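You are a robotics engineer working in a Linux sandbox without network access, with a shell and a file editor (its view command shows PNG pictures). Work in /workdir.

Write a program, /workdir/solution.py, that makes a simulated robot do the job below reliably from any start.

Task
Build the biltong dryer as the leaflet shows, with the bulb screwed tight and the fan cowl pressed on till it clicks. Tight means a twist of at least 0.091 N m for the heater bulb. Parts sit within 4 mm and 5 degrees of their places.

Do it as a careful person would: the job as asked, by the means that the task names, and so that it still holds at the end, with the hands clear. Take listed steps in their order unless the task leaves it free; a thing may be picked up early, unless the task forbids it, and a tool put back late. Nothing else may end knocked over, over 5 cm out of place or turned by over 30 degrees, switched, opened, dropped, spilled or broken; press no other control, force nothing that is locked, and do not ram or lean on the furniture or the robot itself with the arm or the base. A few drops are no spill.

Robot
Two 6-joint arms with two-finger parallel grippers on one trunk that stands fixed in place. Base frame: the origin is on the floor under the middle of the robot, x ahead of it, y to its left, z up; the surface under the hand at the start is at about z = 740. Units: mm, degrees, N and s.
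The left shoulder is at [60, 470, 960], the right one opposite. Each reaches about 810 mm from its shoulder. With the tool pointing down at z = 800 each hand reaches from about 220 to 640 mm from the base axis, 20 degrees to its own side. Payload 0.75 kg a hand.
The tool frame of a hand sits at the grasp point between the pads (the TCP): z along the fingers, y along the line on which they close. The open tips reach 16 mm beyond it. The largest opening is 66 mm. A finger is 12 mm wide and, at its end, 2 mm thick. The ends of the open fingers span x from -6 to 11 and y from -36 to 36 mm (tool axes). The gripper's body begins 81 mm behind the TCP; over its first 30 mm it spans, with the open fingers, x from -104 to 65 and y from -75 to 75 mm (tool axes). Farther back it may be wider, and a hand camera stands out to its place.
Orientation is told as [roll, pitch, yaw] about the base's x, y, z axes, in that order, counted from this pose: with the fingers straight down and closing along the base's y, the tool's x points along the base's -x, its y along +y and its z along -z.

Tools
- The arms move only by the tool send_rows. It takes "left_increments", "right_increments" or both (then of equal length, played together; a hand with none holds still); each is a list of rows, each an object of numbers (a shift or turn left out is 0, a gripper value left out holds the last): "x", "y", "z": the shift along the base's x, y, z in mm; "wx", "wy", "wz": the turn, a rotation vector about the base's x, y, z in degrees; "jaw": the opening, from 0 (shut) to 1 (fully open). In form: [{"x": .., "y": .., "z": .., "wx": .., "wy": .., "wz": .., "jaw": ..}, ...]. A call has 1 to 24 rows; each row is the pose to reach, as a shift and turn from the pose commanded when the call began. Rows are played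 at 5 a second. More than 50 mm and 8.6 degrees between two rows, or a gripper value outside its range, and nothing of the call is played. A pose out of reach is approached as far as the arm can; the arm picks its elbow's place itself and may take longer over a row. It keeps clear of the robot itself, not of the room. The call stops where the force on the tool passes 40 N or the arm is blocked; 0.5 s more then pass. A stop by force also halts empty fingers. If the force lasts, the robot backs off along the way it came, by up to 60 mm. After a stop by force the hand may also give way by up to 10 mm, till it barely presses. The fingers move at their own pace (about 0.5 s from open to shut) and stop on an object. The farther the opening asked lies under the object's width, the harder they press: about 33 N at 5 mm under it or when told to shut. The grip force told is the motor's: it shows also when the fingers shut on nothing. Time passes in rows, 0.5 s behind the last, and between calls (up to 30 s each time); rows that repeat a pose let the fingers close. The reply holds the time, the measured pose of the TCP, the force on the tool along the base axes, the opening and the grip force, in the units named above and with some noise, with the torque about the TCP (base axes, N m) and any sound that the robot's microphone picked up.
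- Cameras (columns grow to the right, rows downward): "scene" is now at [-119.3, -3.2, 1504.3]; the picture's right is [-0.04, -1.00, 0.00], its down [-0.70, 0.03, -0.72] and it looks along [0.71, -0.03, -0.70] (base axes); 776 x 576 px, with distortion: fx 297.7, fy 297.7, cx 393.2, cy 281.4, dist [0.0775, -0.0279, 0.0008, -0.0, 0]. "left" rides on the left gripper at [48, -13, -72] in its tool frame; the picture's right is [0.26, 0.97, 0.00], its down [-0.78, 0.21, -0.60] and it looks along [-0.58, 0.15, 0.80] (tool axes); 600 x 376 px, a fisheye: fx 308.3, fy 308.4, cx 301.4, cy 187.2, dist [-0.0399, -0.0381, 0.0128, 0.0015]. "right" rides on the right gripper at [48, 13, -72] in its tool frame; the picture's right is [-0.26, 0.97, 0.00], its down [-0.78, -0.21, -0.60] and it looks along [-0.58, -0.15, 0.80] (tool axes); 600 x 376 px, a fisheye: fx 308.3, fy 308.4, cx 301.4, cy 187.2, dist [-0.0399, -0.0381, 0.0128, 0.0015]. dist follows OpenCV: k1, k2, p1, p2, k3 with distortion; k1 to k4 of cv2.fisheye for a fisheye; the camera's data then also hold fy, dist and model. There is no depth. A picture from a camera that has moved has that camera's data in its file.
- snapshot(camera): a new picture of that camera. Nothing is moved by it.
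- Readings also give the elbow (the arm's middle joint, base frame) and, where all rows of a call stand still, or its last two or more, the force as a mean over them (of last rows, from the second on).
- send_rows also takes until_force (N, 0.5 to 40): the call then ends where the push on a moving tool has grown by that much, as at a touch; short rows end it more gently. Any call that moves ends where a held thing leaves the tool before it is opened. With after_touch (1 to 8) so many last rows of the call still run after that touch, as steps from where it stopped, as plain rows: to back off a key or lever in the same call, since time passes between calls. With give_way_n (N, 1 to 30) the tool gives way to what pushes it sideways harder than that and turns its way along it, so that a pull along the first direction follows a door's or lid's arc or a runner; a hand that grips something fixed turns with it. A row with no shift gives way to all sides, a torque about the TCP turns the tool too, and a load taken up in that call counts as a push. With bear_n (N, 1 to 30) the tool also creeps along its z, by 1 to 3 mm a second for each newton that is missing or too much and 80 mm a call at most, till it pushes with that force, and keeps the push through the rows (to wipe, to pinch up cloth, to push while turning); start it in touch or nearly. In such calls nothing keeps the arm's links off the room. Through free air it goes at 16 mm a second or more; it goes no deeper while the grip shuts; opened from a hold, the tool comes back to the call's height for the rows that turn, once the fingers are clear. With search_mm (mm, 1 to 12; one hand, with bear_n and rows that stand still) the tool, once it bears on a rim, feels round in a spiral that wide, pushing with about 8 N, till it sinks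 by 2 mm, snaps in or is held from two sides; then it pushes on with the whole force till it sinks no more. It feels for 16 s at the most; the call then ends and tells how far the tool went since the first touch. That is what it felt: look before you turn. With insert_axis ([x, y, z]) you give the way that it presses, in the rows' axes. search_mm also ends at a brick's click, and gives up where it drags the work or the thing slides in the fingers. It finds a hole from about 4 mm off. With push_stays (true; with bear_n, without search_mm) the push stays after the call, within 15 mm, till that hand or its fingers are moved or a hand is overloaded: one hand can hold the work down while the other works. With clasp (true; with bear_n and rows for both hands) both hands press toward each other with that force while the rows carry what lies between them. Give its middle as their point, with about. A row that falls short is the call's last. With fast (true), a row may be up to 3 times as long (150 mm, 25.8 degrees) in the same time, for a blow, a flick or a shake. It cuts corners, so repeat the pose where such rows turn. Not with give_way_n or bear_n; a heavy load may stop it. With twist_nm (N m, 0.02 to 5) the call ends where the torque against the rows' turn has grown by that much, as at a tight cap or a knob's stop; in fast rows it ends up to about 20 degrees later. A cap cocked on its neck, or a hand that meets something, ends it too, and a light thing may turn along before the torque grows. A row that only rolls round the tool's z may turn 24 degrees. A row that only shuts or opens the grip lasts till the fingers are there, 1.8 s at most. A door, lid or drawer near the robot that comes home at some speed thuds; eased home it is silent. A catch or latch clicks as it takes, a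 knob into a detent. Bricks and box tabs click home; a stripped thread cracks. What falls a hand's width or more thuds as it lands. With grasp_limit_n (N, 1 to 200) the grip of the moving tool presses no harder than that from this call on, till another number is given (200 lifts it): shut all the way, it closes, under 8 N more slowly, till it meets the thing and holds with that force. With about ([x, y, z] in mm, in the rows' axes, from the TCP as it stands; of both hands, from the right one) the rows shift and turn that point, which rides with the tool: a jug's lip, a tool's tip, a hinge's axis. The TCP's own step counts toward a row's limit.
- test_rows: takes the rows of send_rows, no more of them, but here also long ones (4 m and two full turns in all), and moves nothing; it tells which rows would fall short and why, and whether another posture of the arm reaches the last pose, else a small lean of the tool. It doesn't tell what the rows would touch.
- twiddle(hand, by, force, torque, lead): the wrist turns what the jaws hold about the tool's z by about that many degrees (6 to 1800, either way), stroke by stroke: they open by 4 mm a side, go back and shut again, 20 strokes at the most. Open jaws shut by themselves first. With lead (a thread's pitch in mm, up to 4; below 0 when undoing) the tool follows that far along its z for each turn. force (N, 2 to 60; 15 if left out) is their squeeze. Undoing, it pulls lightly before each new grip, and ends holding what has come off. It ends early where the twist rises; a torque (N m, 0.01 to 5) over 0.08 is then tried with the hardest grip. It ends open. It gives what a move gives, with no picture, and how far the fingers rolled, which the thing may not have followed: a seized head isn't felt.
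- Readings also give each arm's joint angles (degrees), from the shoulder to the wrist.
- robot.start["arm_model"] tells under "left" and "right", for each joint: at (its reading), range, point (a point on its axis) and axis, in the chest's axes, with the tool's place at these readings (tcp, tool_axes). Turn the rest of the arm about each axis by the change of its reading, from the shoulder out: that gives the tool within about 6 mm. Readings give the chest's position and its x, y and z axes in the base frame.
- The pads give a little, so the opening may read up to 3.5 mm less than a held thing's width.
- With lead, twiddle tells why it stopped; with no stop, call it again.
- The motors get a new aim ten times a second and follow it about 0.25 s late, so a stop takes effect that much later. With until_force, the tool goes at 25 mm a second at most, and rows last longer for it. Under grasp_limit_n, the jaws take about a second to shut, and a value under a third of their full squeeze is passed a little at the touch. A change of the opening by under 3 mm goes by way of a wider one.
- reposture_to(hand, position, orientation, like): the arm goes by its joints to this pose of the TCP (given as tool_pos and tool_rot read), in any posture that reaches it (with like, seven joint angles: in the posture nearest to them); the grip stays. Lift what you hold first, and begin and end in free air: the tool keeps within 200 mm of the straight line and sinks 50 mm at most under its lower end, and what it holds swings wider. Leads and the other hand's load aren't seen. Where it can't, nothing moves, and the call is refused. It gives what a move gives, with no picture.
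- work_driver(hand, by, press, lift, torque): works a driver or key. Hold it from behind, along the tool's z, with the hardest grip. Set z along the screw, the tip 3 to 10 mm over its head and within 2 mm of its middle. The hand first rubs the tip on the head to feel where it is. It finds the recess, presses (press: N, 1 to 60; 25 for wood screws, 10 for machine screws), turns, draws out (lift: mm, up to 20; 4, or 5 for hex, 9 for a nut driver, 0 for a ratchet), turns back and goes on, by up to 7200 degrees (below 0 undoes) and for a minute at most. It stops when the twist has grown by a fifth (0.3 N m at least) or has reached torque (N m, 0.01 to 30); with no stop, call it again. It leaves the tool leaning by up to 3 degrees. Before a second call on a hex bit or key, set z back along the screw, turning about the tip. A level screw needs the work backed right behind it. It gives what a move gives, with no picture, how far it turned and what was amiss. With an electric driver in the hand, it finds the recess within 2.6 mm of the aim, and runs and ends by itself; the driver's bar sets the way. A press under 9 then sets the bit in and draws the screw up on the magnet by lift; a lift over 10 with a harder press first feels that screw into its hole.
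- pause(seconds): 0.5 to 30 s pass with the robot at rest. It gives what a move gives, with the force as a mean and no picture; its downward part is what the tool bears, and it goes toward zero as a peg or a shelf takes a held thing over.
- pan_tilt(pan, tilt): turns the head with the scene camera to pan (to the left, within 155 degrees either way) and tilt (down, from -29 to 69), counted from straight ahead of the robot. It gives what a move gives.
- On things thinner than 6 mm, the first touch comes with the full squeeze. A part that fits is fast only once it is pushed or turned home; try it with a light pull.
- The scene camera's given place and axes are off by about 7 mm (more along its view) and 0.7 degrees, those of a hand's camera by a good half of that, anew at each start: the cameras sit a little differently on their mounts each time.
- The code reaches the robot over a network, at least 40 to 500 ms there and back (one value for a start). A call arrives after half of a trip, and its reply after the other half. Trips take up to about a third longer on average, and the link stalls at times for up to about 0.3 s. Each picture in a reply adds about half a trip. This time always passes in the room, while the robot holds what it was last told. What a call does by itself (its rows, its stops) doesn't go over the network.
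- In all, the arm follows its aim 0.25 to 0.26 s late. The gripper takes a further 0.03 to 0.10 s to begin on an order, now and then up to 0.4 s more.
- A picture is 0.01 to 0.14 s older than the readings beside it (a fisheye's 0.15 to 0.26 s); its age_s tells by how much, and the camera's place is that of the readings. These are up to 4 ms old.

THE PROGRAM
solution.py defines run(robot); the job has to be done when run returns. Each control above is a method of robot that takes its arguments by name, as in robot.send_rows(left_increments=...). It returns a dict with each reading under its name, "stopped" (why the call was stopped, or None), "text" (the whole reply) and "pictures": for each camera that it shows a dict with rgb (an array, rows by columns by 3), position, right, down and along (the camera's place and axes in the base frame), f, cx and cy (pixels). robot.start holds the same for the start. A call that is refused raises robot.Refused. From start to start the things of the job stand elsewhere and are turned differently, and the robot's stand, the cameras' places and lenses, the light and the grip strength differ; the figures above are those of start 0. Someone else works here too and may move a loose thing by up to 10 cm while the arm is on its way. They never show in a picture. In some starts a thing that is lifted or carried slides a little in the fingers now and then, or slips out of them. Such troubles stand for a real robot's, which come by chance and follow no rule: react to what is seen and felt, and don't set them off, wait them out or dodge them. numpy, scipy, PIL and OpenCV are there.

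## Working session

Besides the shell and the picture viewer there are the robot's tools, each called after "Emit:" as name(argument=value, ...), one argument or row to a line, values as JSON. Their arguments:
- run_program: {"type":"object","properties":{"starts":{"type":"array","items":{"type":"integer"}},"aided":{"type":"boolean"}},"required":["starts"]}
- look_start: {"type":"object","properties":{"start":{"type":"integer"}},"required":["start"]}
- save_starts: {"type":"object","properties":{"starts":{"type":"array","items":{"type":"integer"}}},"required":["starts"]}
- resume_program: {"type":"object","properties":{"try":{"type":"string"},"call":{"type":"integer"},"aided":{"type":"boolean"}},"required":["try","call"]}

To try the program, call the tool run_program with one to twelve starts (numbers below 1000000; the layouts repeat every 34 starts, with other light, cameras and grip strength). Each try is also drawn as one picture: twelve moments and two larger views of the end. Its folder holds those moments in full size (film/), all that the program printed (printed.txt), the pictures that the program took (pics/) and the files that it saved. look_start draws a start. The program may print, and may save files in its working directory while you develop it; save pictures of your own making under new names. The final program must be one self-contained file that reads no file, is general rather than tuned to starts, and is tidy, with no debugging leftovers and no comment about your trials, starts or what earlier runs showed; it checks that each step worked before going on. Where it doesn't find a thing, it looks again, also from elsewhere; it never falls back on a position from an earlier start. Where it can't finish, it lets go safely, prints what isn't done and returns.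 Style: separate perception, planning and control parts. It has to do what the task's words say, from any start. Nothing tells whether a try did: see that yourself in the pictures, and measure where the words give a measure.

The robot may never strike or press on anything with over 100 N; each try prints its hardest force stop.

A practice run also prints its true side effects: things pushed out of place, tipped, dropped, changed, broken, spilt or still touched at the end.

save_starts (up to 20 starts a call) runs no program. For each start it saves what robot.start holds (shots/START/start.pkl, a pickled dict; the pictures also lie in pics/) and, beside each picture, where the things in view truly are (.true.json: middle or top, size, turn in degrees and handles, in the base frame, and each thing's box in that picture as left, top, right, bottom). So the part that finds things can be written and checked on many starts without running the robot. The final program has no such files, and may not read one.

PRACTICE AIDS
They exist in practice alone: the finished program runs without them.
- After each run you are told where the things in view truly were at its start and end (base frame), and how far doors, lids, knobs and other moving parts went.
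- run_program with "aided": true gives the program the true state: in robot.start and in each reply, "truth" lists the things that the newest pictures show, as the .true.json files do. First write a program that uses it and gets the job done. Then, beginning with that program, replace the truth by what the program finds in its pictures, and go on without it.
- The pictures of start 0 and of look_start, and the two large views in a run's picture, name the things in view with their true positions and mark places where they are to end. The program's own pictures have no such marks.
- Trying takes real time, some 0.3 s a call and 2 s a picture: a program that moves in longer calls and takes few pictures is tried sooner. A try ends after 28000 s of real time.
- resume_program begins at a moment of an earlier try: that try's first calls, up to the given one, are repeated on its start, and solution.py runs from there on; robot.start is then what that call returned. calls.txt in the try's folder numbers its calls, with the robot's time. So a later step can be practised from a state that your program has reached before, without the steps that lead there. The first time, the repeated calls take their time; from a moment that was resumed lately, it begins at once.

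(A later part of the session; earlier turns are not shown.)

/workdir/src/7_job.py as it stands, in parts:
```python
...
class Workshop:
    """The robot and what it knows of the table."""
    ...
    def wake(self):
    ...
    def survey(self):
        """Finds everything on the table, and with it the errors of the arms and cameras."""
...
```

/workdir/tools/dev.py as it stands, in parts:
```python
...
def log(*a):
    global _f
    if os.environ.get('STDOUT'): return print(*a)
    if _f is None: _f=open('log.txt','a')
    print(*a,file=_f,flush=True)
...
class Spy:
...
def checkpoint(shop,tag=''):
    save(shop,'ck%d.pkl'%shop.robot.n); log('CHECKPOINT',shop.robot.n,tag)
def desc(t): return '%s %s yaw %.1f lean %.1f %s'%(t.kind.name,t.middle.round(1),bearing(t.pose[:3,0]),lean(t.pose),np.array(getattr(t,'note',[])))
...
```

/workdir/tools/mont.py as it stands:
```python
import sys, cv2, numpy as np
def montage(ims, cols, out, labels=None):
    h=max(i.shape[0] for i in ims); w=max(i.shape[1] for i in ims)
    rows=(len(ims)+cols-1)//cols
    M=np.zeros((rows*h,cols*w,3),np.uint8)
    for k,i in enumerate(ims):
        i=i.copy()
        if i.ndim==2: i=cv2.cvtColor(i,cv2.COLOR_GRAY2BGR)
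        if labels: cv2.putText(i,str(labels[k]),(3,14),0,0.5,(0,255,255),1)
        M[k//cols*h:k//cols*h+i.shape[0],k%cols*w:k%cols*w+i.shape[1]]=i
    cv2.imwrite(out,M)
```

```bash
cd /workdir && cat tools/head.py tools/dev.py tools/exp.py tools/build.py; cat solution.py
```

```text
import sys,os; sys.path.insert(0,'/workdir/tools'); os.environ['OPENBLAS_NUM_THREADS']='1'
import build; build.load(globals()); exec(compile(open('/workdir/tools/dev.py').read(),'/workdir/tools/dev.py','exec'))
# development harness: exec'd after the sources
import pickle,time,os,sys,traceback,io,gzip
np.set_printoptions(precision=2,suppress=True,linewidth=200)
from mont import montage
_f=None
def log(*a):
    global _f
    if os.environ.get('STDOUT'): return print(*a)
    if _f is None: _f=open('log.txt','a')
    print(*a,file=_f,flush=True)
KNOWN=('clock','left_','right_','chest','head pan','right joints','left joints','stops so far','stopped in')
def extra(rep): return [l for l in rep['text'].split('\n') if l.strip() and not l.startswith(KNOWN)]
class Spy:
    def __init__(s,robot,n=0):
        s.r=robot; s.n=n; s.start=robot.start; s.Refused=robot.Refused; s.shop=None; s.truth=robot.start.get('truth'); s.f=open('replies.pkl','wb'); pickle.dump(('start',{},dict(robot.start)),s.f); s.cpu=time.process_time(); s.quiet=False
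    def __getattr__(s,name):
        def call(**kw):
            cpu=time.process_time()-s.cpu; t=time.time()
            try: rep=getattr(s.r,name)(**kw)
            except s.Refused as e:
                s.n+=1; log('#%d'%s.n,name,'REFUSED',e); raise
            s.n+=1; s.last=rep
            if rep.get('truth'): s.truth=rep['truth']
            pickle.dump((name,kw,dict(rep)),s.f); s.f.flush()
            h=kw.get('hand') or next((k[:-11] for k in kw if k.endswith('_increments')),None)
            o={k:v for k,v in kw.items() if not k.endswith('_increments') and k not in('hand','position','orientation')}
            if h: log('#%d'%s.n,name[:4],h[0],len(kw.get(h+'_increments',[])),'cpu%.1f'%cpu,'t%.1f'%rep['clock'],rep[h+'_tool_pos'],'F',rep[h+'_ft_force'],'gap',rep[h+'_finger_gap'],o or '',(rep['stopped'] or '').replace('(the readings are from after the stop)','').replace('the commanded pose is now the measured one','CM'),extra(rep) or '')
            else: log('#%d'%s.n,name,'cpu%.1f'%cpu,o)
            s.cpu=time.process_time(); return rep
        return call
def replies(run):
    f=open('/workdir/runs/%s/replies.pkl'%run,'rb'); out=[]
    while True:
        try: out.append(pickle.load(f))
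        except Exception: return out
class _P(pickle.Pickler):
    def persistent_id(s,o):
        if isinstance(o,Kind): return ('k',o.name)
        if o is PLATFORM: return ('p',)
        if isinstance(o,Spy): return ('r',)
        if isinstance(o,type) and globals().get(o.__name__) is o and o.__module__==Thing.__module__: return ('c',o.__name__)
def save(o,name):
    with open(name,'wb') as f: _P(f).dump(o)
def restore(path,robot=None):
    kinds={k.name:k for k in globals().values() if isinstance(k,Kind)}
    class U(pickle.Unpickler):
        def persistent_load(s,i): return kinds[i[1]] if i[0]=='k' else PLATFORM if i[0]=='p' else globals()[i[1]] if i[0]=='c' else robot
    return U(open(path if path[0]=='/' else '/workdir/runs/'+path,'rb')).load()
def checkpoint(shop,tag=''):
    save(shop,'ck%d.pkl'%shop.robot.n); log('CHECKPOINT',shop.robot.n,tag)
def desc(t): return '%s %s yaw %.1f lean %.1f %s'%(t.kind.name,t.middle.round(1),bearing(t.pose[:3,0]),lean(t.pose),np.array(getattr(t,'note',[])))
def draw(pic,outs=(),things=(),z=1,flip=True):
    im=cv2.resize(pic.rgb[...,::-1],None,fx=z,fy=z,interpolation=cv2.INTER_CUBIC)
    for t in things:
        for s in t.kind.solids:
            for a,b in s.outline(apply(inv(t.pose),pic.eye)[0]):
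                P=apply(t.pose,np.linspace(a,b,8)); u=pic.project(P)
                if abs(u).max()<1500 and (unit(P-pic.eye)@pic.pose[:3,2]).min()>.2: cv2.polylines(im,[np.round(((u+.5)*z-.5)*16).astype(np.int32)],False,(255,0,255),1,cv2.LINE_AA,4)
    for o in outs:
        if o.picture is pic and len(o.points):
            for u,a in zip(o.pixels(),o.agreeing()): cv2.circle(im,tuple(np.round((u+.5)*z-.5).astype(int)),1,(255,0,0) if a else (0,0,255),-1)
    return np.ascontiguousarray(im[::-1,::-1]) if pic.fisheye and flip else im
PICS=[]
_dev=Eyes.develop
def _develop(self,camera,data):
    p=_dev(self,camera,data); p.name='%s%d'%(camera,getattr(self.robot,'n',0)); PICS.append(p); del PICS[:-30]; return p
Eyes.develop=_develop
def shot(p,outs,things,name=None): cv2.imwrite('o_%s.png'%(name or p.name),draw(p,outs,things,2))
def measure(shop,things,pic,spread,reaches=(14,8,5,3,2),frame=None):
    old=things[0].pose; f=Freedom(things,things[0].pose@move(*things[0].kind.bounds.middle) if frame is None else frame,spread)
    o=fit([pic],things,[f],shop.things,reaches); q=agreement(o)
    log('  measure',things[0].kind.name,'q %.2f n %d'%(q,sum(len(x.points) for x in o)),f.used,'sd',np.sqrt(np.diag(f.covariance))); shot(pic,o,things); return q
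_settle=Arm.settle
def settle(self,goal,offset=np.eye(4),tolerance=FINE):
    log('  settle from',difference(goal,self.tool@offset)); _settle(self,goal,offset,tolerance); log('  settled',difference(goal,self.tool@offset))
Arm.settle=settle
def jaw(arm,gap,**o): return arm.play([arm.command]*3,gap,**o)
def take(shop,thing,plan):
    arm=shop.arms[plan.hand]; log('TAKE',desc(thing),plan.hand,'cost',plan.cost,'tilt',lean(plan.grip))
    for o in shop.arms.values():
        if o is not arm: shop.park(o)
    shop.travel(arm,joints_for(arm.hand,thing.pose@plan.grip@move(z=-plan.back_off)))
    measure(shop,[thing],shop.eyes.take(arm.hand),(5,5,.1,.05,.05,4 if thing.kind.period else .01))
    tool=thing.pose@plan.grip
    arm.glide(tool,gap=plan.width+OPEN_TO_TAKE); arm.settle(tool,tolerance=COARSE)
    jaw(arm,0)
    arm.load,arm.hold=thing,inv(arm.tool)@thing.pose
    log('  hold vs plan',difference(arm.hold@plan.grip@PINCH,PINCH))
    d=difference(arm.hold@plan.grip@PINCH,PINCH)*[1,0,1,0,1,0]; arm.hold=displaced(PINCH,d)@inv(plan.grip@PINCH)
    arm.glide(move(z=GRIPS[thing.kind].lift)@arm.tool,50)
    inhand(shop,arm)
    return arm
def inhand(shop,arm,keep=False):
    p=shop.eyes.take(arm.hand); arm.load.pose=arm.tool@arm.hold
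    measure(shop,[arm.load],p,(2,1,1,1,2,1),frame=arm.tool@PINCH)
    if keep: arm.hold=inv(arm.tool)@arm.load.pose
    else: arm.load.pose=arm.tool@arm.hold
    return p
def over(shop,arm,goal,entry):
    shop.travel(arm,joints_for(arm.hand,move(z=entry)@goal@inv(arm.hold)))
def leave(shop,arm,plan):
    jaw(arm,plan.width+OPEN_TO_LEAVE); t=arm.load; arm.load=None
    arm.glide(arm.tool@move(z=-plan.back_off)); jaw(arm,66.2)
    measure(shop,[t],shop.eyes.take(arm.hand),(5,5,.1,.05,.05,4 if t.kind.period else .01))
def put(shop,arm,plan):
    over(shop,arm,plan.goal,plan.entry); inhand(shop,arm)
    arm.glide(move(z=5)@plan.goal@inv(arm.hold)); arm.settle(move(z=5)@plan.goal,arm.hold)
    arm.glide(move(z=-3)@plan.goal@inv(arm.hold),20); log('  down',difference(plan.goal,arm.load.pose))
    t=arm.load; jaw(arm,plan.width+OPEN_TO_LEAVE); arm.load=None; t.pose=plan.goal
    arm.glide(arm.tool@move(z=-plan.back_off)); jaw(arm,66.2)
    measure(shop,[t],shop.eyes.take(arm.hand),(5,5,.1,.05,.05,4 if t.kind.period else .01))
def plan_for(shop,t,goal,entry,hands=HANDS,upright=False):
    return best_transfer(t.kind,t.pose,goal,entry,[o for o in shop.things if o is not t],upright,hands=hands)
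def shift(shop,t,goal,hands=HANDS,entry=30):
    plan=plan_for(shop,t,goal,entry,hands); put(shop,take(shop,t,plan),plan)
def lookat(shop,arm,point,dist=(170,260),dip=(50,85),margin=25,head=None):
    r=np.random.default_rng(1); n=4000; point=np.array(point,float)
    J=looking_postures(arm.hand,arm.calibration.mount,np.tile(point,(n,1)),r.uniform(*dist,n),bearing(point-SHOULDER[arm.hand])+r.uniform(-120,120,n) if head is None else r.uniform(*head,n),r.uniform(*dip,n))
    J=J[strain(J)<3]; J=J[shop.space(arm).clearance(J)>margin]; C=tool_pose(arm.hand,J)@arm.calibration.mount
    J=[J[i] for i in np.argsort(norm(C[:,:3,3]-point,axis=1))[:100] if visibility(C[i],point[None]+25*unit(C[i,:3,3]-point),shop.space(arm).obstacles)[0]>0]
    shop.travel(arm,J[0]); return shop.eyes.take(arm.hand)
def resume(robot,path):
    spy=Spy(robot,int(path.split('ck')[-1][:-4])); return restore(path,spy)
def fetch(shop,t,goal,entry,hands=HANDS,upright=False):
    plan=plan_for(shop,t,goal,entry,hands,upright)
    if plan.cost>8:
        plan=resting_place(t.kind,t.pose,goal,entry,shop.table,[o for o in shop.things if o is not t],upright=upright); log('RELAY',plan.goal[:3,3])
        put(shop,take(shop,t,plan),plan); plan=plan_for(shop,t,goal,entry,hands,upright)
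    arm=take(shop,t,plan); over(shop,arm,plan.goal,plan.entry); p=inhand(shop,arm); shop.plan=plan
    base,=shop.all(BASE); old=base.pose; measure(shop,[base],p,(2,2,.1,.05,.05,.5),(8,5,3,2)); plan.goal=base.pose@inv(old)@plan.goal
    return arm,plan
def hover(arm,plan,z):
    arm.glide(move(z=z)@plan.goal@inv(arm.hold)); arm.settle(move(z=z)@plan.goal,arm.hold)
def down(arm,plan,z,v=20):
    try: arm.glide(move(z=z)@plan.goal@inv(arm.hold),v)
    except Trouble as e: log(e)
    log('  down',difference(arm.load.pose,plan.goal))
def nudge(arm,goal,offset,n=4,tol=np.array([.3,.3,.3,3,3,.5])):
    frame=arm.tool@offset; S=jacobian(arm.hand,arm.joints,frame[:3,3])/tol[:,None]
    step=np.linalg.solve(S.T@S+np.diag([.1,1e6,.1,.1,.1,.1]),S.T@(difference(goal,frame)/tol))
    return arm.play([*arm._commands([arm.joints+step*s for s in list(np.linspace(0,1,n+1)[1:])+[1]])])
def oblique(shop,arm,rim,tilt,err=np.zeros(3),pics=False):
    d=np.sign(apply(inv(rim),SHOULDER[arm.hand])[0])*[1,1,0]; C=move(*10*d); ax=unit(np.cross([0,0,1],d))
    def at(e,h,t): return move(*err)@rim@C@move(*(-e*d+[0,0,h]))@from_twist(np.r_[0,0,0,ax*t])
    off=arm.hold@C
    def st(tag):
        r=to_twist(inv(rim@C)@arm.tool@off); log('ST',tag,'e',-r[:2]*d[:2],'h %.1f'%r[2],r[3:])
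        if pics: shot(shop.eyes.take('left'),[],[arm.load])
    arm.glide(at(9,7,tilt)@inv(off),120); _settle(arm,at(9,3,tilt),off,np.array([1.5,1.5,2,1.5,1.5,.5])); st('A')
    nudge(arm,at(-3,-6,tilt),off,8); st('B')
    arm.follow(joints_for(arm.hand,np.array([at(*w)@inv(off) for w in np.vstack([np.linspace((-2,-6,tilt),(-1,-11,0),8),[(0,-13,0)]])])),70); st('E')
    return at,off
def resume_at(robot,path,n):
    shop=resume(robot,path); shop.robot.n=n; r=shop.robot.pause(seconds=.5)
    for a in shop.arms.values(): a._note(r); a.take_command()
    return shop
import glob
def source(upto='9'): return ''.join(open(f).read() for f in sorted(glob.glob('/workdir/src/*.py')) if f.split('/')[-1][0]<=upto)
def load(g,upto='9'):
    for f in sorted(glob.glob('/workdir/src/*.py')):
        if f.split('/')[-1][0]<=upto: exec(compile(open(f).read(),f,'exec'),g)
exec(open('/workdir/tools/head.py').read()); exec(open('/workdir/tools/exp.py').read())
def run(robot):
    shop=resume(robot,'009_start6/ck42.pkl'); lid,=shop.all(LID); home=lid.pose; L,R=shop.arms.values()
    for t in shop.things: log(desc(t))
    def show(arm):
        o=R if arm is L else L; s=SIDE[arm.hand]; back=arm.joints
        arm.glide(move(z=120)@arm.tool); up=arm.joints
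        J=joints_for(arm.hand,move(330,110*s,1040)@turn(Z,-70*s)@FINGERS_DOWN@turn(Y,-45)@turn(Z,np.array([-90,90,0])))
        J=J[np.argmin(np.abs(J[:2,5]-arm.joints[5]))]; log(J)
        arm.follow([arm.joints,J],120)
        p=lookat(shop,o,arm.load.pose[:3,3],(170,260),(-15,5)); shot(p,[],[]); shot(p,[],[arm.load],p.name+'b'); shop.park(o)
        arm.follow([arm.joints,up,back],120)
    plan=plan_for(shop,lid,home,30,upright=True); arm=take(shop,lid,plan); show(arm); put(shop,arm,plan); checkpoint(shop)
    arm,plan=fetch(shop,shop.all(FAN)[0],lid.pose@move(z=LID_DECK),30); hover(arm,plan,17); checkpoint(shop); down(arm,plan,-4); leave(shop,arm,plan); checkpoint(shop)
    arm,plan=fetch(shop,shop.all(COWL)[0],lid.pose@move(z=LID_DECK),45); show(arm); hover(arm,plan,28); inhand(shop,arm); checkpoint(shop)
    for z in (14,8,2,-5,-15,-25): down(arm,plan,z)
    down(arm,plan,0); leave(shop,arm,plan)
```

```bash
cd /workdir && cat src/1_geometry.py src/2_kit.py
```

```text
"""Builds the biltong dryer with two soft arms and three cameras.

The file has six parts: geometry, the kit, perception, planning, control and the job.
Lengths are in mm and angles in degrees; a pose is a 4 x 4 matrix in the robot's base frame.
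"""
import itertools

import cv2
import numpy as np
from numpy.linalg import inv, norm
from scipy.optimize import least_squares
from scipy.sparse.csgraph import dijkstra
from scipy.spatial import ConvexHull
from scipy.spatial.transform import Rotation

# ======================================================================================
# Geometry
# ======================================================================================

X, Y, Z = range(3)
HANDS = ("left", "right")
SIDE = {"left": 1, "right": -1}
SHOULDER = {hand: np.array([60.0, 470.0 * SIDE[hand], 960.0]) for hand in HANDS}
UPPER_ARM, FOREARM, HAND_LENGTH, ELBOW_KINK = 305.86, 300.0, 199.76, 11.23
JOINT_LOW = np.array([-175.0, -104.0, 2.0, -175.0, -105.0, -175.0])
JOINT_HIGH = np.array([175.0, 70.0, 178.0, 175.0, 126.0, 175.0])
FINGERS_DOWN = np.diag([-1.0, 1.0, -1.0, 1.0])
TABLE_Z = 740.0


def move(x=0.0, y=0.0, z=0.0):
    """A pure shift; arrays give a stack of poses."""
    position = np.stack(np.broadcast_arrays(x, y, z), -1)
    pose = np.tile(np.eye(4), position.shape[:-1] + (1, 1))
    pose[..., :3, 3] = position
    return pose


def turn(axis, degrees):
    """A pure turn about X, Y or Z; an array gives a stack of poses."""
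    angle = np.radians(degrees)
    pose = np.tile(np.eye(4), np.shape(angle) + (1, 1))
    i, j = (axis + 1) % 3, (axis + 2) % 3
    pose[..., i, i] = pose[..., j, j] = np.cos(angle)
    pose[..., j, i] = np.sin(angle)
    pose[..., i, j] = -np.sin(angle)
    return pose


def from_twist(twist):
    """The pose for a shift and a rotation vector."""
    pose = move(*twist[:3])
    pose[:3, :3] = cv2.Rodrigues(np.radians(twist[3:]))[0]
    return pose


def to_twist(pose):
    return np.r_[pose[:3, 3], Rotation.from_matrix(pose[:3, :3]).as_rotvec(degrees=True)]


def difference(goal, start):
    """The shift and the turn, both in base axes, that lead from one pose to another."""
    return np.r_[goal[:3, 3] - start[:3, 3], to_twist(goal @ inv(start))[3:]]


def displaced(pose, twist):
    """The inverse of difference: the pose shifted, and turned about its own origin."""
    return move(*pose[:3, 3]) @ from_twist(np.asarray(twist, float)) @ move(*-pose[:3, 3]) @ pose


def apply(pose, points):
    """Points (n x 3) carried by a pose or by each of a stack of poses."""
    return points @ np.swapaxes(pose[..., :3, :3], -1, -2) + pose[..., None, :3, 3]


def unit(vectors):
    return vectors / np.maximum(norm(vectors, axis=-1, keepdims=True), 1e-12)


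def bearing(vector):
    return np.degrees(np.arctan2(vector[..., 1], vector[..., 0]))


def wrap(degrees, period=360.0):
    return (degrees + period / 2) % period - period / 2


def lean(pose):
    """The angle between a pose's z axis and the vertical."""
    return np.degrees(np.arccos(np.clip(np.abs(pose[..., 2, 2]), 0, 1)))


def grid(*axes):
    """Every combination of the given values, one to a row."""
    return np.stack(np.meshgrid(*axes, indexing="ij"), -1).reshape(-1, len(axes)).astype(float)


def link_poses(hand, joints):
    """Frames of the waist, upper arm, elbow, forearm, wrist and tool."""
    q = np.moveaxis(joints, -1, 0)
    sign = -SIDE[hand]
    waist = move(*SHOULDER[hand]) @ turn(Z, sign * q[0])
    upper = waist @ turn(Y, q[1] + ELBOW_KINK)
    elbow = upper @ move(z=UPPER_ARM) @ turn(Y, q[2] - ELBOW_KINK)
    fore = elbow @ turn(Z, sign * q[3])
    wrist = fore @ move(z=FOREARM) @ turn(Y, q[4])
    return waist, upper, elbow, fore, wrist, wrist @ turn(Z, sign * q[5]) @ move(z=HAND_LENGTH)


def tool_pose(hand, joints):
    return link_poses(hand, joints)[-1]


def joints_for(hand, pose):
    """Elbow-up joint angles for a tool pose or a stack of them; NaN where out of reach."""
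    wrist = pose[..., :3, 3] - pose[..., :3, 2] * HAND_LENGTH - SHOULDER[hand]
    cosine = (np.sum(wrist ** 2, -1) - UPPER_ARM ** 2 - FOREARM ** 2) / (2 * UPPER_ARM * FOREARM)
    bend = np.arccos(np.where(np.abs(cosine) <= 1, cosine, np.nan))
    pitch = np.arctan2(norm(wrist[..., :2], axis=-1), wrist[..., 2])
    pitch = pitch - np.arctan2(FOREARM * np.sin(bend), UPPER_ARM + FOREARM * cosine)
    waist, pitch, bend = bearing(wrist), np.degrees(pitch), np.degrees(bend)
    rest = turn(Y, -pitch - bend) @ turn(Z, -waist) @ pose
    roll = np.degrees(np.arctan2(rest[..., 1, 2], rest[..., 0, 2]))
    nod = np.degrees(np.arccos(np.clip(rest[..., 2, 2], -1, 1)))
    spin = np.degrees(np.arctan2(rest[..., 2, 1], -rest[..., 2, 0]))
    sign = -SIDE[hand]
    return np.stack([sign * waist, pitch - ELBOW_KINK, bend + ELBOW_KINK, sign * roll, nod, sign * spin], -1)


def screws(pose):
    """How points move, as a twist about the base's origin, for a unit step along and about each axis."""
    axes = pose[:3, :3]
    spin = np.radians(axes)
    return np.block([[axes, np.cross(pose[:3, 3], spin.T).T], [np.zeros((3, 3)), spin]])


def joint_screws(hand, joints):
    """The same for a step of one degree in each joint."""
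    sign = -SIDE[hand]
    axes = ((5, sign), (4, 1), (4, 1), (5, sign), (4, 1), (5, sign))
    return np.stack([way * screws(pose)[:, axis] for pose, (axis, way) in zip(link_poses(hand, joints), axes)], 1)


def jacobian(hand, joints, point):
    """The shift of a point on the tool and the tool's turn, for a step of one degree in each joint."""
    twists = joint_screws(hand, joints)
    return np.vstack([twists[:3] + np.cross(twists[3:].T, point).T, np.degrees(twists[3:])])


class Solid:
    """A convex piece of one colour. Marks are only seen; they are too thin to be in the way."""

    def __init__(self, colour, corners, rounded=False):
        self.colour, self.corners = colour, np.asarray(corners, float)
        hull = ConvexHull(self.corners)
        self.planes, face = np.unique(hull.equations.round(4) + 0.0, axis=0, return_inverse=True)
        joins = [(np.delete(hull.simplices[i], k), (face[i], face[j]))
                 for i, others in enumerate(hull.neighbors) for k, j in enumerate(others) if face[i] < face[j]]
        self.edges = self.corners[[ends for ends, _ in joins]]
        self.edge_faces = np.array([faces for _, faces in joins])
        low, high = self.corners.min(0), self.corners.max(0)
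        self.middle, self.half = (low + high) / 2, (high - low) / 2
        self.rounding = self.half[0] if rounded else 0.0
        self.sloping = not rounded and np.abs(self.planes[:, :3]).max(1).min() < 0.99
        self.is_mark = self.half.min() < 0.2

    def outline(self, eye):
        """The edges that bound the solid as seen from the eye."""
        facing = (self.planes[:, :3] @ eye + self.planes[:, 3] > 0)[self.edge_faces]
        return self.edges[facing[:, 0] != facing[:, 1]]

    def depth(self, eye, rays):
        """How far each ray goes before it enters; infinite where it misses."""
        closing = self.planes[:, :3] @ rays.T + 1e-12
        reach = -(self.planes[:, :3] @ eye + self.planes[:, 3])[:, None] / closing
        enter = np.where(closing < 0, reach, 0).max(0)
        leave = np.where(closing > 0, reach, np.inf).min(0)
        return np.where((enter > 0) & (enter < leave), enter, np.inf)

    def distance(self, points):
        """Signed distance to the solid; beyond a sloping edge it comes out a little short."""
        over = np.abs(points - self.middle) - self.half
        x, y, z = over[..., 0] + self.rounding, over[..., 1] + self.rounding, over[..., 2]
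        flat = np.hypot(np.maximum(x, 0), np.maximum(y, 0)) + np.minimum(np.maximum(x, y), 0) - self.rounding
        gap = np.hypot(np.maximum(flat, 0), np.maximum(z, 0)) + np.minimum(np.maximum(flat, z), 0)
        return np.maximum(gap, (points @ self.planes[:, :3].T + self.planes[:, 3]).max(-1)) if self.sloping else gap

    def beads(self, largest):
        """Balls (x, y, z, radius) that fill the solid."""
        radius = min(self.half.min(), largest)
        spacing = max(radius, 14.0)
        points = grid(*[np.linspace(radius - half, half - radius, 1 + int(np.ceil(2 * (half - radius) / spacing - 0.1)))
                        for half in self.half])
        if self.rounding:
            points[:, :2] = unit(points[:, :2]) * np.abs(points[:, :2]).max(1, keepdims=True)
        return np.c_[points + self.middle, np.full(len(points), radius)]


def box(colour, length, width, bottom, top, x=0.0, y=0.0):
    return Solid(colour, grid([x - length / 2, x + length / 2], [y - width / 2, y + width / 2], [bottom, top]))


def circle(radius, z, count=24):
    angle = np.arange(count) * 2 * np.pi / count
    return np.c_[radius * np.cos(angle), radius * np.sin(angle), np.full(count, z)]


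def lathe(colour, *profile, x=0.0, y=0.0):
    """A round solid through the given (radius, height) pairs."""
    return Solid(colour, np.vstack([circle(radius, z) for radius, z in profile]) + [x, y, 0], rounded=True)


def drum(colour, radius, bottom, top, x=0.0, y=0.0):
    return lathe(colour, (radius, bottom), (radius, top), x=x, y=y)


# ======================================================================================
# The kit, and the robot's own shape
# ======================================================================================

# Colours. DARK and BRIGHT go by lightness alone, METAL mirrors whatever is near, and the
# outline of an UNSEEN solid isn't looked for.
GREEN, WOOD, BROWN, RED, WHITE, BLACK, BLUE, DARK, BRIGHT, METAL, UNSEEN = range(11)
WIDEST_GAP = 66.2


class Kind:
    """The shape of a thing, with its origin in the middle of its foot.

    period: the turn about z after which it looks the same; 0 if it is round.
    probes: (colour, weight, points) that tell it from other things in a picture.
    holds: (kind, pose) of the parts that come standing in it.
    """

    def __init__(self, name, period, solids, probes=(), holds=(), beads=None, mass=0.03):
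        self.name, self.period, self.solids, self.probes, self.holds = name, period, solids, probes, holds
        self.mass = mass
        self.bulk = [solid for solid in solids if not solid.is_mark]
        corners = np.vstack([solid.corners for solid in solids])
        self.bounds = Solid(UNSEEN, grid(*zip(corners.min(0), corners.max(0))), rounded=not period)
        self.radius = norm(self.bounds.half)
        self.height = corners[:, 2].max()
        self.beads = np.vstack([solid.beads(8.0) for solid in self.bulk]) if beads is None else beads


class Thing:
    def __init__(self, kind, pose):
        self.kind, self.pose = kind, pose

    @property
    def middle(self):
        return apply(self.pose, self.kind.bounds.middle)[0]


def mark(colour, length, width, z, x=0.0, y=0.0):
    return box(colour, length, width, z - 0.05, z + 0.05, x, y)


def round_mark(colour, radius, z):
    return drum(colour, radius, z - 0.05, z + 0.05)


def walls(colour, length, width, thickness, bottom, top):
    return [wall for s in (-0.5, 0.5) for wall in (
        box(colour, length, thickness, bottom, top, y=s * (width - thickness)),
        box(colour, thickness, width, bottom, top, x=s * (length - thickness)))]


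def patch(length, width, z, count=5):
    return grid(np.linspace(-length, length, count) / 2, np.linspace(-width, width, count) / 2, [z])


def border(length, width, z, count=7):
    points = patch(length, width, z, count)
    return points[np.isclose(np.abs(points[:, :2]) * 2, [length, width]).any(1)]


def finger_beads():
    heights = np.array([16, 12, 8, 3, -3, -10, -19, -30, -44, -60])
    front, back, inner, outer = (np.interp(-heights, [-17, 20, 45, 70], sizes) for sizes in (
        (-2, -15, -24, -30), (9.5, 18, 29, 32), (0, 1, 6, 8), (2, 18, 27, 28)))
    return np.array([(x, (i + o) / 2, z, (o - i) / 2) for z, f, b, i, o in zip(heights, front, back, inner, outer)
                     for x in np.linspace(f + (o - i) / 2, b - (o - i) / 2, 3)])


DECK, HOLDER_TOP, LID_DECK, COLLAR_TOP, NOTCH_FLOOR = 30.3, 47.3, 16.0, 28.3, 154.0
SOCKETS = grid([-90, 90], [-55, 55], [DECK])

BASE = Kind("base", 180,
            [box(WOOD, 229.6, 159.6, 0, DECK), drum(WHITE, 22.3, DECK, 39.4), drum(WHITE, 16.3, 39.4, HOLDER_TOP),
             round_mark(DARK, 7.5, HOLDER_TOP)] + [mark(DARK, 20.9, 20.9, z, x, y) for x, y, z in SOCKETS],
            [(WOOD, 0.5, border(214, 144, 30)), (WOOD, -0.4, border(250, 180, 30)), (DARK, 0.3, SOCKETS),
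             (DARK, -0.3, border(214, 144, 30)), (WHITE, 0.2, circle(14, 42, 8))], mass=0.0)
LID = Kind("lid", 180,
           [box(WOOD, 226, 156, 0, LID_DECK), box(UNSEEN, 49.8, 49.8, LID_DECK, COLLAR_TOP)]
           + walls(BRIGHT, 49.8, 49.8, 3.9, COLLAR_TOP - 0.05, COLLAR_TOP + 0.05),
           [(WOOD, 0.8, border(210, 140, 16)), (WOOD, -0.5, border(244, 174, 16)),
            (DARK, 0.2, patch(24, 24, 28, 3)), (DARK, -0.3, border(180, 110, 16, 3))], mass=0.36)
BULB = Kind("bulb", 0,
            [drum(UNSEEN, 7, 0, 18), lathe(WHITE, (7.7, 18), (12.8, 27.4), (12.8, 46.4), (6, 53.7))],
            [(WHITE, 1.0, circle(7, 37, 8)), (WHITE, -1.0, circle(23, 37))])
DISH = Kind("dish", 180, walls(WHITE, 45.4, 74.4, 3, 0, 17.6) + [box(WHITE, 44, 73, 0, 3)],
            [(WHITE, 1.0, patch(38, 68, 17)), (WHITE, -1.0, border(58, 88, 17))])
SHIELD = Kind("shield", 0,
              [drum(UNSEEN, 27, 0, 61), lathe(WHITE, (27.2, 60.8), (27.2, 61), (10, 65.5))],
              [(WHITE, 1.0, np.vstack([circle(21, 61, 16), circle(10, 61, 8)])), (WHITE, -1.0, circle(34, 61))])
POST = Kind("post", 90,
            [box(UNSEEN, 20, 20, 0, 190), mark(BRIGHT, 10.2, 10.2, 190)]
            + [mark(BRIGHT, 7.4, 7.4, 190, x, y) for x, y in grid([-6.25, 6.25], [-6.25, 6.25])],
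            [(BRIGHT, 1.0, patch(12, 12, 190, 3)), (BRIGHT, -1.0, border(32, 32, 190, 5))], mass=0.1)
MESH = Kind("mesh panel", 180, [box(WOOD, 97.7, 4, 0, 165.2), box(BLACK, 66, 4.1, 27.3, 137.6)])
PANE = Kind("notched pane", 180,
            [box(BLUE, 168, 4, 0, NOTCH_FLOOR)]
            + [box(BLUE, size, 4, NOTCH_FLOOR, 165.2, x) for x, size in ((-70, 28), (-25, 38), (25, 38), (70, 28))])
ROD = Kind("rod", 180, [Solid(WOOD, np.vstack([circle(4.75, -60.5, 16), circle(4.75, 60.5, 16)])[:, ::-1] + [0, 0, 5])],
           [(WOOD, 1.0, grid(np.linspace(-56, 56, 17), [0], [8])),
            (WOOD, -1.0, grid(np.linspace(-56, 56, 9), [-12, 12], [8])), (WOOD, -0.2, grid([-76, -68, 68, 76], [0], [8]))])
FAN = Kind("fan", 90, [box(BLACK, 38.6, 38.6, 0, 24.3), round_mark(WHITE, 7.3, 24.3)],
           [(BLACK, 0.7, border(31, 31, 24, 5)), (BLACK, -0.7, border(56, 56, 24)), (WHITE, 0.3, patch(4, 4, 24, 2))])
COWL = Kind("cowl", 90, [box(RED, 58, 58, 0, 31.5)], [(RED, 1.0, patch(48, 48, 30)), (RED, -1.0, border(72, 72, 30))])

STAND = Kind("post stand", 180, [box(BROWN, 239.7, 78.6, 0, 32.2)],
             [(BROWN, 0.6, patch(224, 64, 32, 7)), (BROWN, -0.5, border(260, 100, 32)),
              (BRIGHT, 0.5, grid([-90, -30, 30, 90], [-3, 3], [200])),
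              (BRIGHT, -0.5, grid([-110, -60, 0, 60, 110], [-20, 0, 20], [200]))],
             [(POST, move(x, 0, 10)) for x in (-90, -30, 30, 90)])
RACK = Kind("panel rack", 360, [box(BROWN, 140, 160, 0, 12.5)] + [box(UNSEEN, 15, 156, 12.5, 48, x) for x in (-29, 29)],
            [(WOOD, 0.25, grid(np.linspace(-42, 42, 5), [-60, -20], [168])),
             (WOOD, 0.25, grid([-41, 41], [-60], [60, 120])), (WOOD, -0.3, grid([-20, 0, 20], [-60], [60, 120])),
             (BLUE, 0.25, grid([-70, -25, 25, 70], [20, 60], [168])),
             (BROWN, 0.25, grid([-62, -50, 50, 62], [-74], [12])), (BROWN, -0.25, grid([-80, -40, 0, 40, 80], [-100], [12]))],
            [(kind, move(0, y, 13.5)) for kind, y in ((MESH, -60), (MESH, -20), (PANE, 20), (PANE, 60))])
TRAY = Kind("tray", 360,
            [box(BROWN, 163.6, 111.2, 0, 8.3), drum(BROWN, 13, 8.3, 21, 62), drum(DARK, 7.5, 20.95, 21.05, 62)]
            + [box(BROWN, 12, 104, 8.3, 20, x) for x in (-73, 17)],
            [(BROWN, 0.9, patch(150, 98, 8, 7)), (BROWN, -0.9, border(180, 128, 8)),
             (DARK, 0.3, grid([62], [0], [21])), (DARK, -0.3, grid([-40], [-20, 20], [8]))])
LEAFLET = Kind("leaflet", 360,
               [Solid(WHITE, [(x, y + t, z) for x in (-210, 210) for y, z in ((0, 2), (141, 263)) for t in (0, 3)]),
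                Solid(UNSEEN, [(x, y, z) for x in (-209, 209) for y, z in ((4, 0), (190, 0), (144, 260))])],
               [(WHITE, 0.5, grid(np.linspace(-203, 203, 12), [5], [11])),
                (WHITE, 0.5, grid(np.linspace(-203, 203, 12), [137], [256])),
                (WHITE, -0.5, np.vstack([grid(np.linspace(-220, 220, 8), [-18], [11]), grid([-220, 220], [5], [11])])),
                (WHITE, -0.5, np.vstack([grid(np.linspace(-220, 220, 8), [175], [256]), grid([-222, 222], [137], [256])]))])

PLATFORM = Thing(Kind("platform", 360, [box(UNSEEN, 580, 1210, 700, 835, -112)]), np.eye(4))
FINGER = Kind("finger", 360,
              [Solid(BLACK, [(-1.1, 0, 16.9), (8.9, 0, 16.9), (-0.1, 1.9, 16.9), (8.9, 1.9, 16.9),
                             (-23.26, 6.12, -45), (-20.3, 18, -45), (16.3, 4, -20), (16.3, 17.9, -20)]),
               Solid(UNSEEN, np.vstack([grid([-10, 17], [5, 19], [-21]), grid([-18, 29], [7, 26], [-44]),
                                        grid([-30, 30], [9, 27], [-75])]))], beads=finger_beads())


def arm_piece(name, solids):
    return Kind(name, 360, solids, beads=np.vstack([solid.beads(40.0) * [1, 1, 1, 1.2] for solid in solids]))


PALM = arm_piece("palm", [box(UNSEEN, 80, 156, -105, -75), box(UNSEEN, 34, 56, -100, -68, 48),
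                          box(UNSEEN, 90, 62, -138, -95, -85), box(UNSEEN, 70, 70, -235, -105)])
LOWER_LINK = arm_piece("forearm", [box(UNSEEN, 66, 66, -30, FOREARM)])
UPPER_LINK = arm_piece("upper arm", [box(UNSEEN, 80, 80, 0, UPPER_ARM + 20, -15)])


def hand_pieces(tool, gap):
    """Both fingers and the palm, as things."""
    mirror = np.diag([1.0, -1.0, 1.0, 1.0])
    return [Thing(FINGER, tool @ move(y=gap / 2)), Thing(FINGER, tool @ mirror @ move(y=gap / 2)), Thing(PALM, tool)]


def arm_pieces(hand, joints, gap):
    _, upper, _, fore, _, tool = link_poses(hand, joints)
    return hand_pieces(tool, gap) + [Thing(LOWER_LINK, fore), Thing(UPPER_LINK, upper)]
```

View /workdir/start0/pics/000_scene.png

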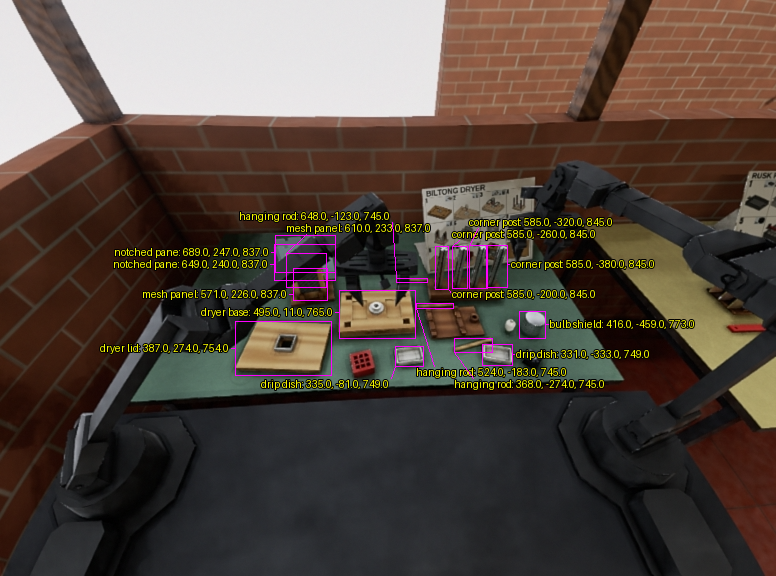

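```bash
cd /workdir && ls runs; ls runs/020_start0 runs/021_start0 runs/022_start0 runs/023_start0 | head -80; cat tools/fake.py tools/replay.py tools/mo.py tools/crop.py tools/mont.py; du -sh runs; df -h . | tail -1
```

```text
003_start0
004_start25
005_start0
005_start6
005_start7
006_start0
007_start14
007_start19
007_start6
007_start7
008_start0
008_start6
008_start7
009_start0
009_start2
009_start6
009_start7
010_start0
011_start0
012_start0
013_start0
014_start0
015_start7
016_start0
017_start0
018_start0
019_start0
020_start0
021_start0
022_start0
023_start0
024_start6
runs/020_start0:
calls.txt
ck56.pkl
ck58.pkl
film
film.png
log.txt
o_left53.png
o_left55.png
o_left58.png
o_left61.png
o_right42.png
o_right49.png
o_right51.png
o_right56.png
pics
printed.txt
replies.pkl
solution.py

runs/021_start0:
calls.txt
film
film.png
log.txt
pics
printed.txt
replies.pkl
solution.py

runs/022_start0:
calls.txt
ck116.pkl
film
film.png
log.txt
o_left106.png
o_left116.png
o_left118.png
o_left60.png
o_left62.png
o_left65.png
o_left67.png
o_left75.png
o_left84.png
o_left91.png
o_left99.png
pics
printed.txt
replies.pkl
solution.py

runs/023_start0:
calls.txt
film
film.png
log.txt
o_left72.png
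o_left74.png
o_left76.png
o_left78.png
o_left81.png
o_left83.png
o_left85.png
o_left87.png
o_left89.png
o_left91.png
pics
printed.txt
replies.pkl
solution.py
# a kinematic stand-in that replays start pictures, to catch plain bugs
class Fake:
    class Refused(Exception): pass
    def __init__(s,n):
        s.start=pickle.load(open('/workdir/shots/%d/start.pkl'%n,'rb')); s.T={}; s.t=0; s.gap={h:66.2 for h in HANDS}
        for h in HANDS:
            p=move(*s.start[h+'_tool_pos']); p[:3,:3]=Rotation.from_euler('xyz',s.start[h+'_tool_rot'],degrees=True).as_matrix(); s.T[h]=p@FINGERS_DOWN
    def rep(s):
        r=dict(clock=s.t,stopped=None,text='')
        for h in HANDS: r.update({h+'_tool_pos':s.T[h][:3,3].round(1),h+'_tool_rot':Rotation.from_matrix((s.T[h]@FINGERS_DOWN)[:3,:3]).as_euler('xyz',degrees=True),h+'_ft_force':[0,0,0],h+'_finger_gap':s.gap[h]})
        return r
    def reposture_to(s,hand,position,orientation): return s.rep()
    def pan_tilt(s,**k): return s.rep()
    def snapshot(s,camera): return dict(pictures=s.start['pictures'])
    def send_rows(s,**k):
        for h in HANDS:
            if h+'_increments' in k:
                r=k[h+'_increments']; s.t+=.7+len(r)/5; s.T[h]=displaced(s.T[h],[r[-1][x] for x in ROW_KEYS])
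        return s.rep()
class Replay:
    class Refused(Exception): pass
    def __init__(s,run,skip=0):
        s.R=replies(run); s.start=s.R[0][2]; s.i=skip
    def __getattr__(s,name):
        def call(**k):
            s.i+=1; n,_,r=s.R[s.i]; assert n==name,(s.i,n,name); return r
        return call
def seq(run):
    """pictures with the last readings before them"""
    out=[]; last=None
    for n,k,r in replies(run):
        if n=='snapshot': out.append((k['camera'],r['pictures'][k['camera']],last))
        else: last=r
    return out
import sys,cv2; sys.path.insert(0,'/workdir/tools')
from mont import montage
cols=int(sys.argv[1]); z=float(sys.argv[2]); f=sys.argv[3:]
def rd(x):
    i=cv2.imread(x)
    if '/pics/' in x and 'scene' not in x: i=i[::-1,::-1]
    return cv2.resize(i,None,fx=z,fy=z,interpolation=cv2.INTER_AREA if z<1 else cv2.INTER_CUBIC)
montage([rd(x) for x in f],cols,'/workdir/view/a.png',[x.replace('runs/','')[-34:] for x in f])
import sys,cv2; sys.path.insert(0,'/workdir/tools')
from mont import montage
cols=int(sys.argv[1]); z=float(sys.argv[2]); x0,y0,x1,y1=map(int,sys.argv[3].split(',')); f=sys.argv[4:]
montage([cv2.resize(cv2.imread(x)[y0:y1,x0:x1],None,fx=z,fy=z,interpolation=cv2.INTER_AREA if z<1 else cv2.INTER_CUBIC) for x in f],cols,'/workdir/view/a.png',[x.split('/')[-1] for x in f])
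import sys, cv2, numpy as np
def montage(ims, cols, out, labels=None):
    h=max(i.shape[0] for i in ims); w=max(i.shape[1] for i in ims)
    rows=(len(ims)+cols-1)//cols
    M=np.zeros((rows*h,cols*w,3),np.uint8)
    for k,i in enumerate(ims):
        i=i.copy()
        if i.ndim==2: i=cv2.cvtColor(i,cv2.COLOR_GRAY2BGR)
        if labels: cv2.putText(i,str(labels[k]),(3,14),0,0.5,(0,255,255),1)
        M[k//cols*h:k//cols*h+i.shape[0],k%cols*w:k%cols*w+i.shape[1]]=i
    cv2.imwrite(out,M)
841M	runs
/dev/vda        252G  2.5G   79G   4% /
```

```bash
cd /workdir && ls runs/020_start0/pics; python tools/mo.py 2 1 $(ls runs/020_start0/pics/*.png | tail -4)
```

```text
058_right.json
058_right.png
066_right.json
066_right.png
069_right.json
069_right.png
071_left.json
071_left.png
074_left.json
074_left.png
075_right.json
075_right.png
078_left.json
078_left.png
081_left.json
081_left.png
```

View /workdir/view/a.png

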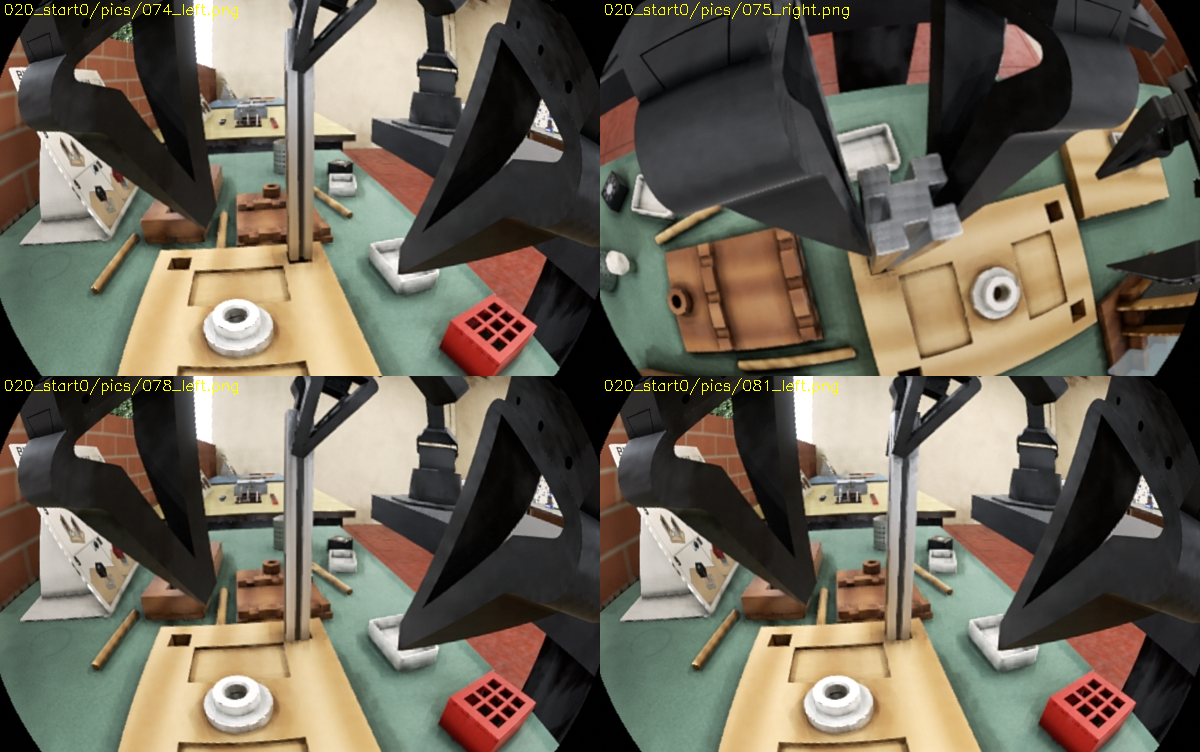

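```bash
cd /workdir && cat > solution.py <<'E'
exec(open('/workdir/tools/head.py').read())
def run(robot):
    shop=Workshop(Spy(robot))
    try:
        shop.wake(); shop.survey()
    except Exception: log(traceback.format_exc()); print('EXC')
    for t in shop.things: log(desc(t))
    checkpoint(shop); print(len(shop.things))
E
```

```text
(no output)
```

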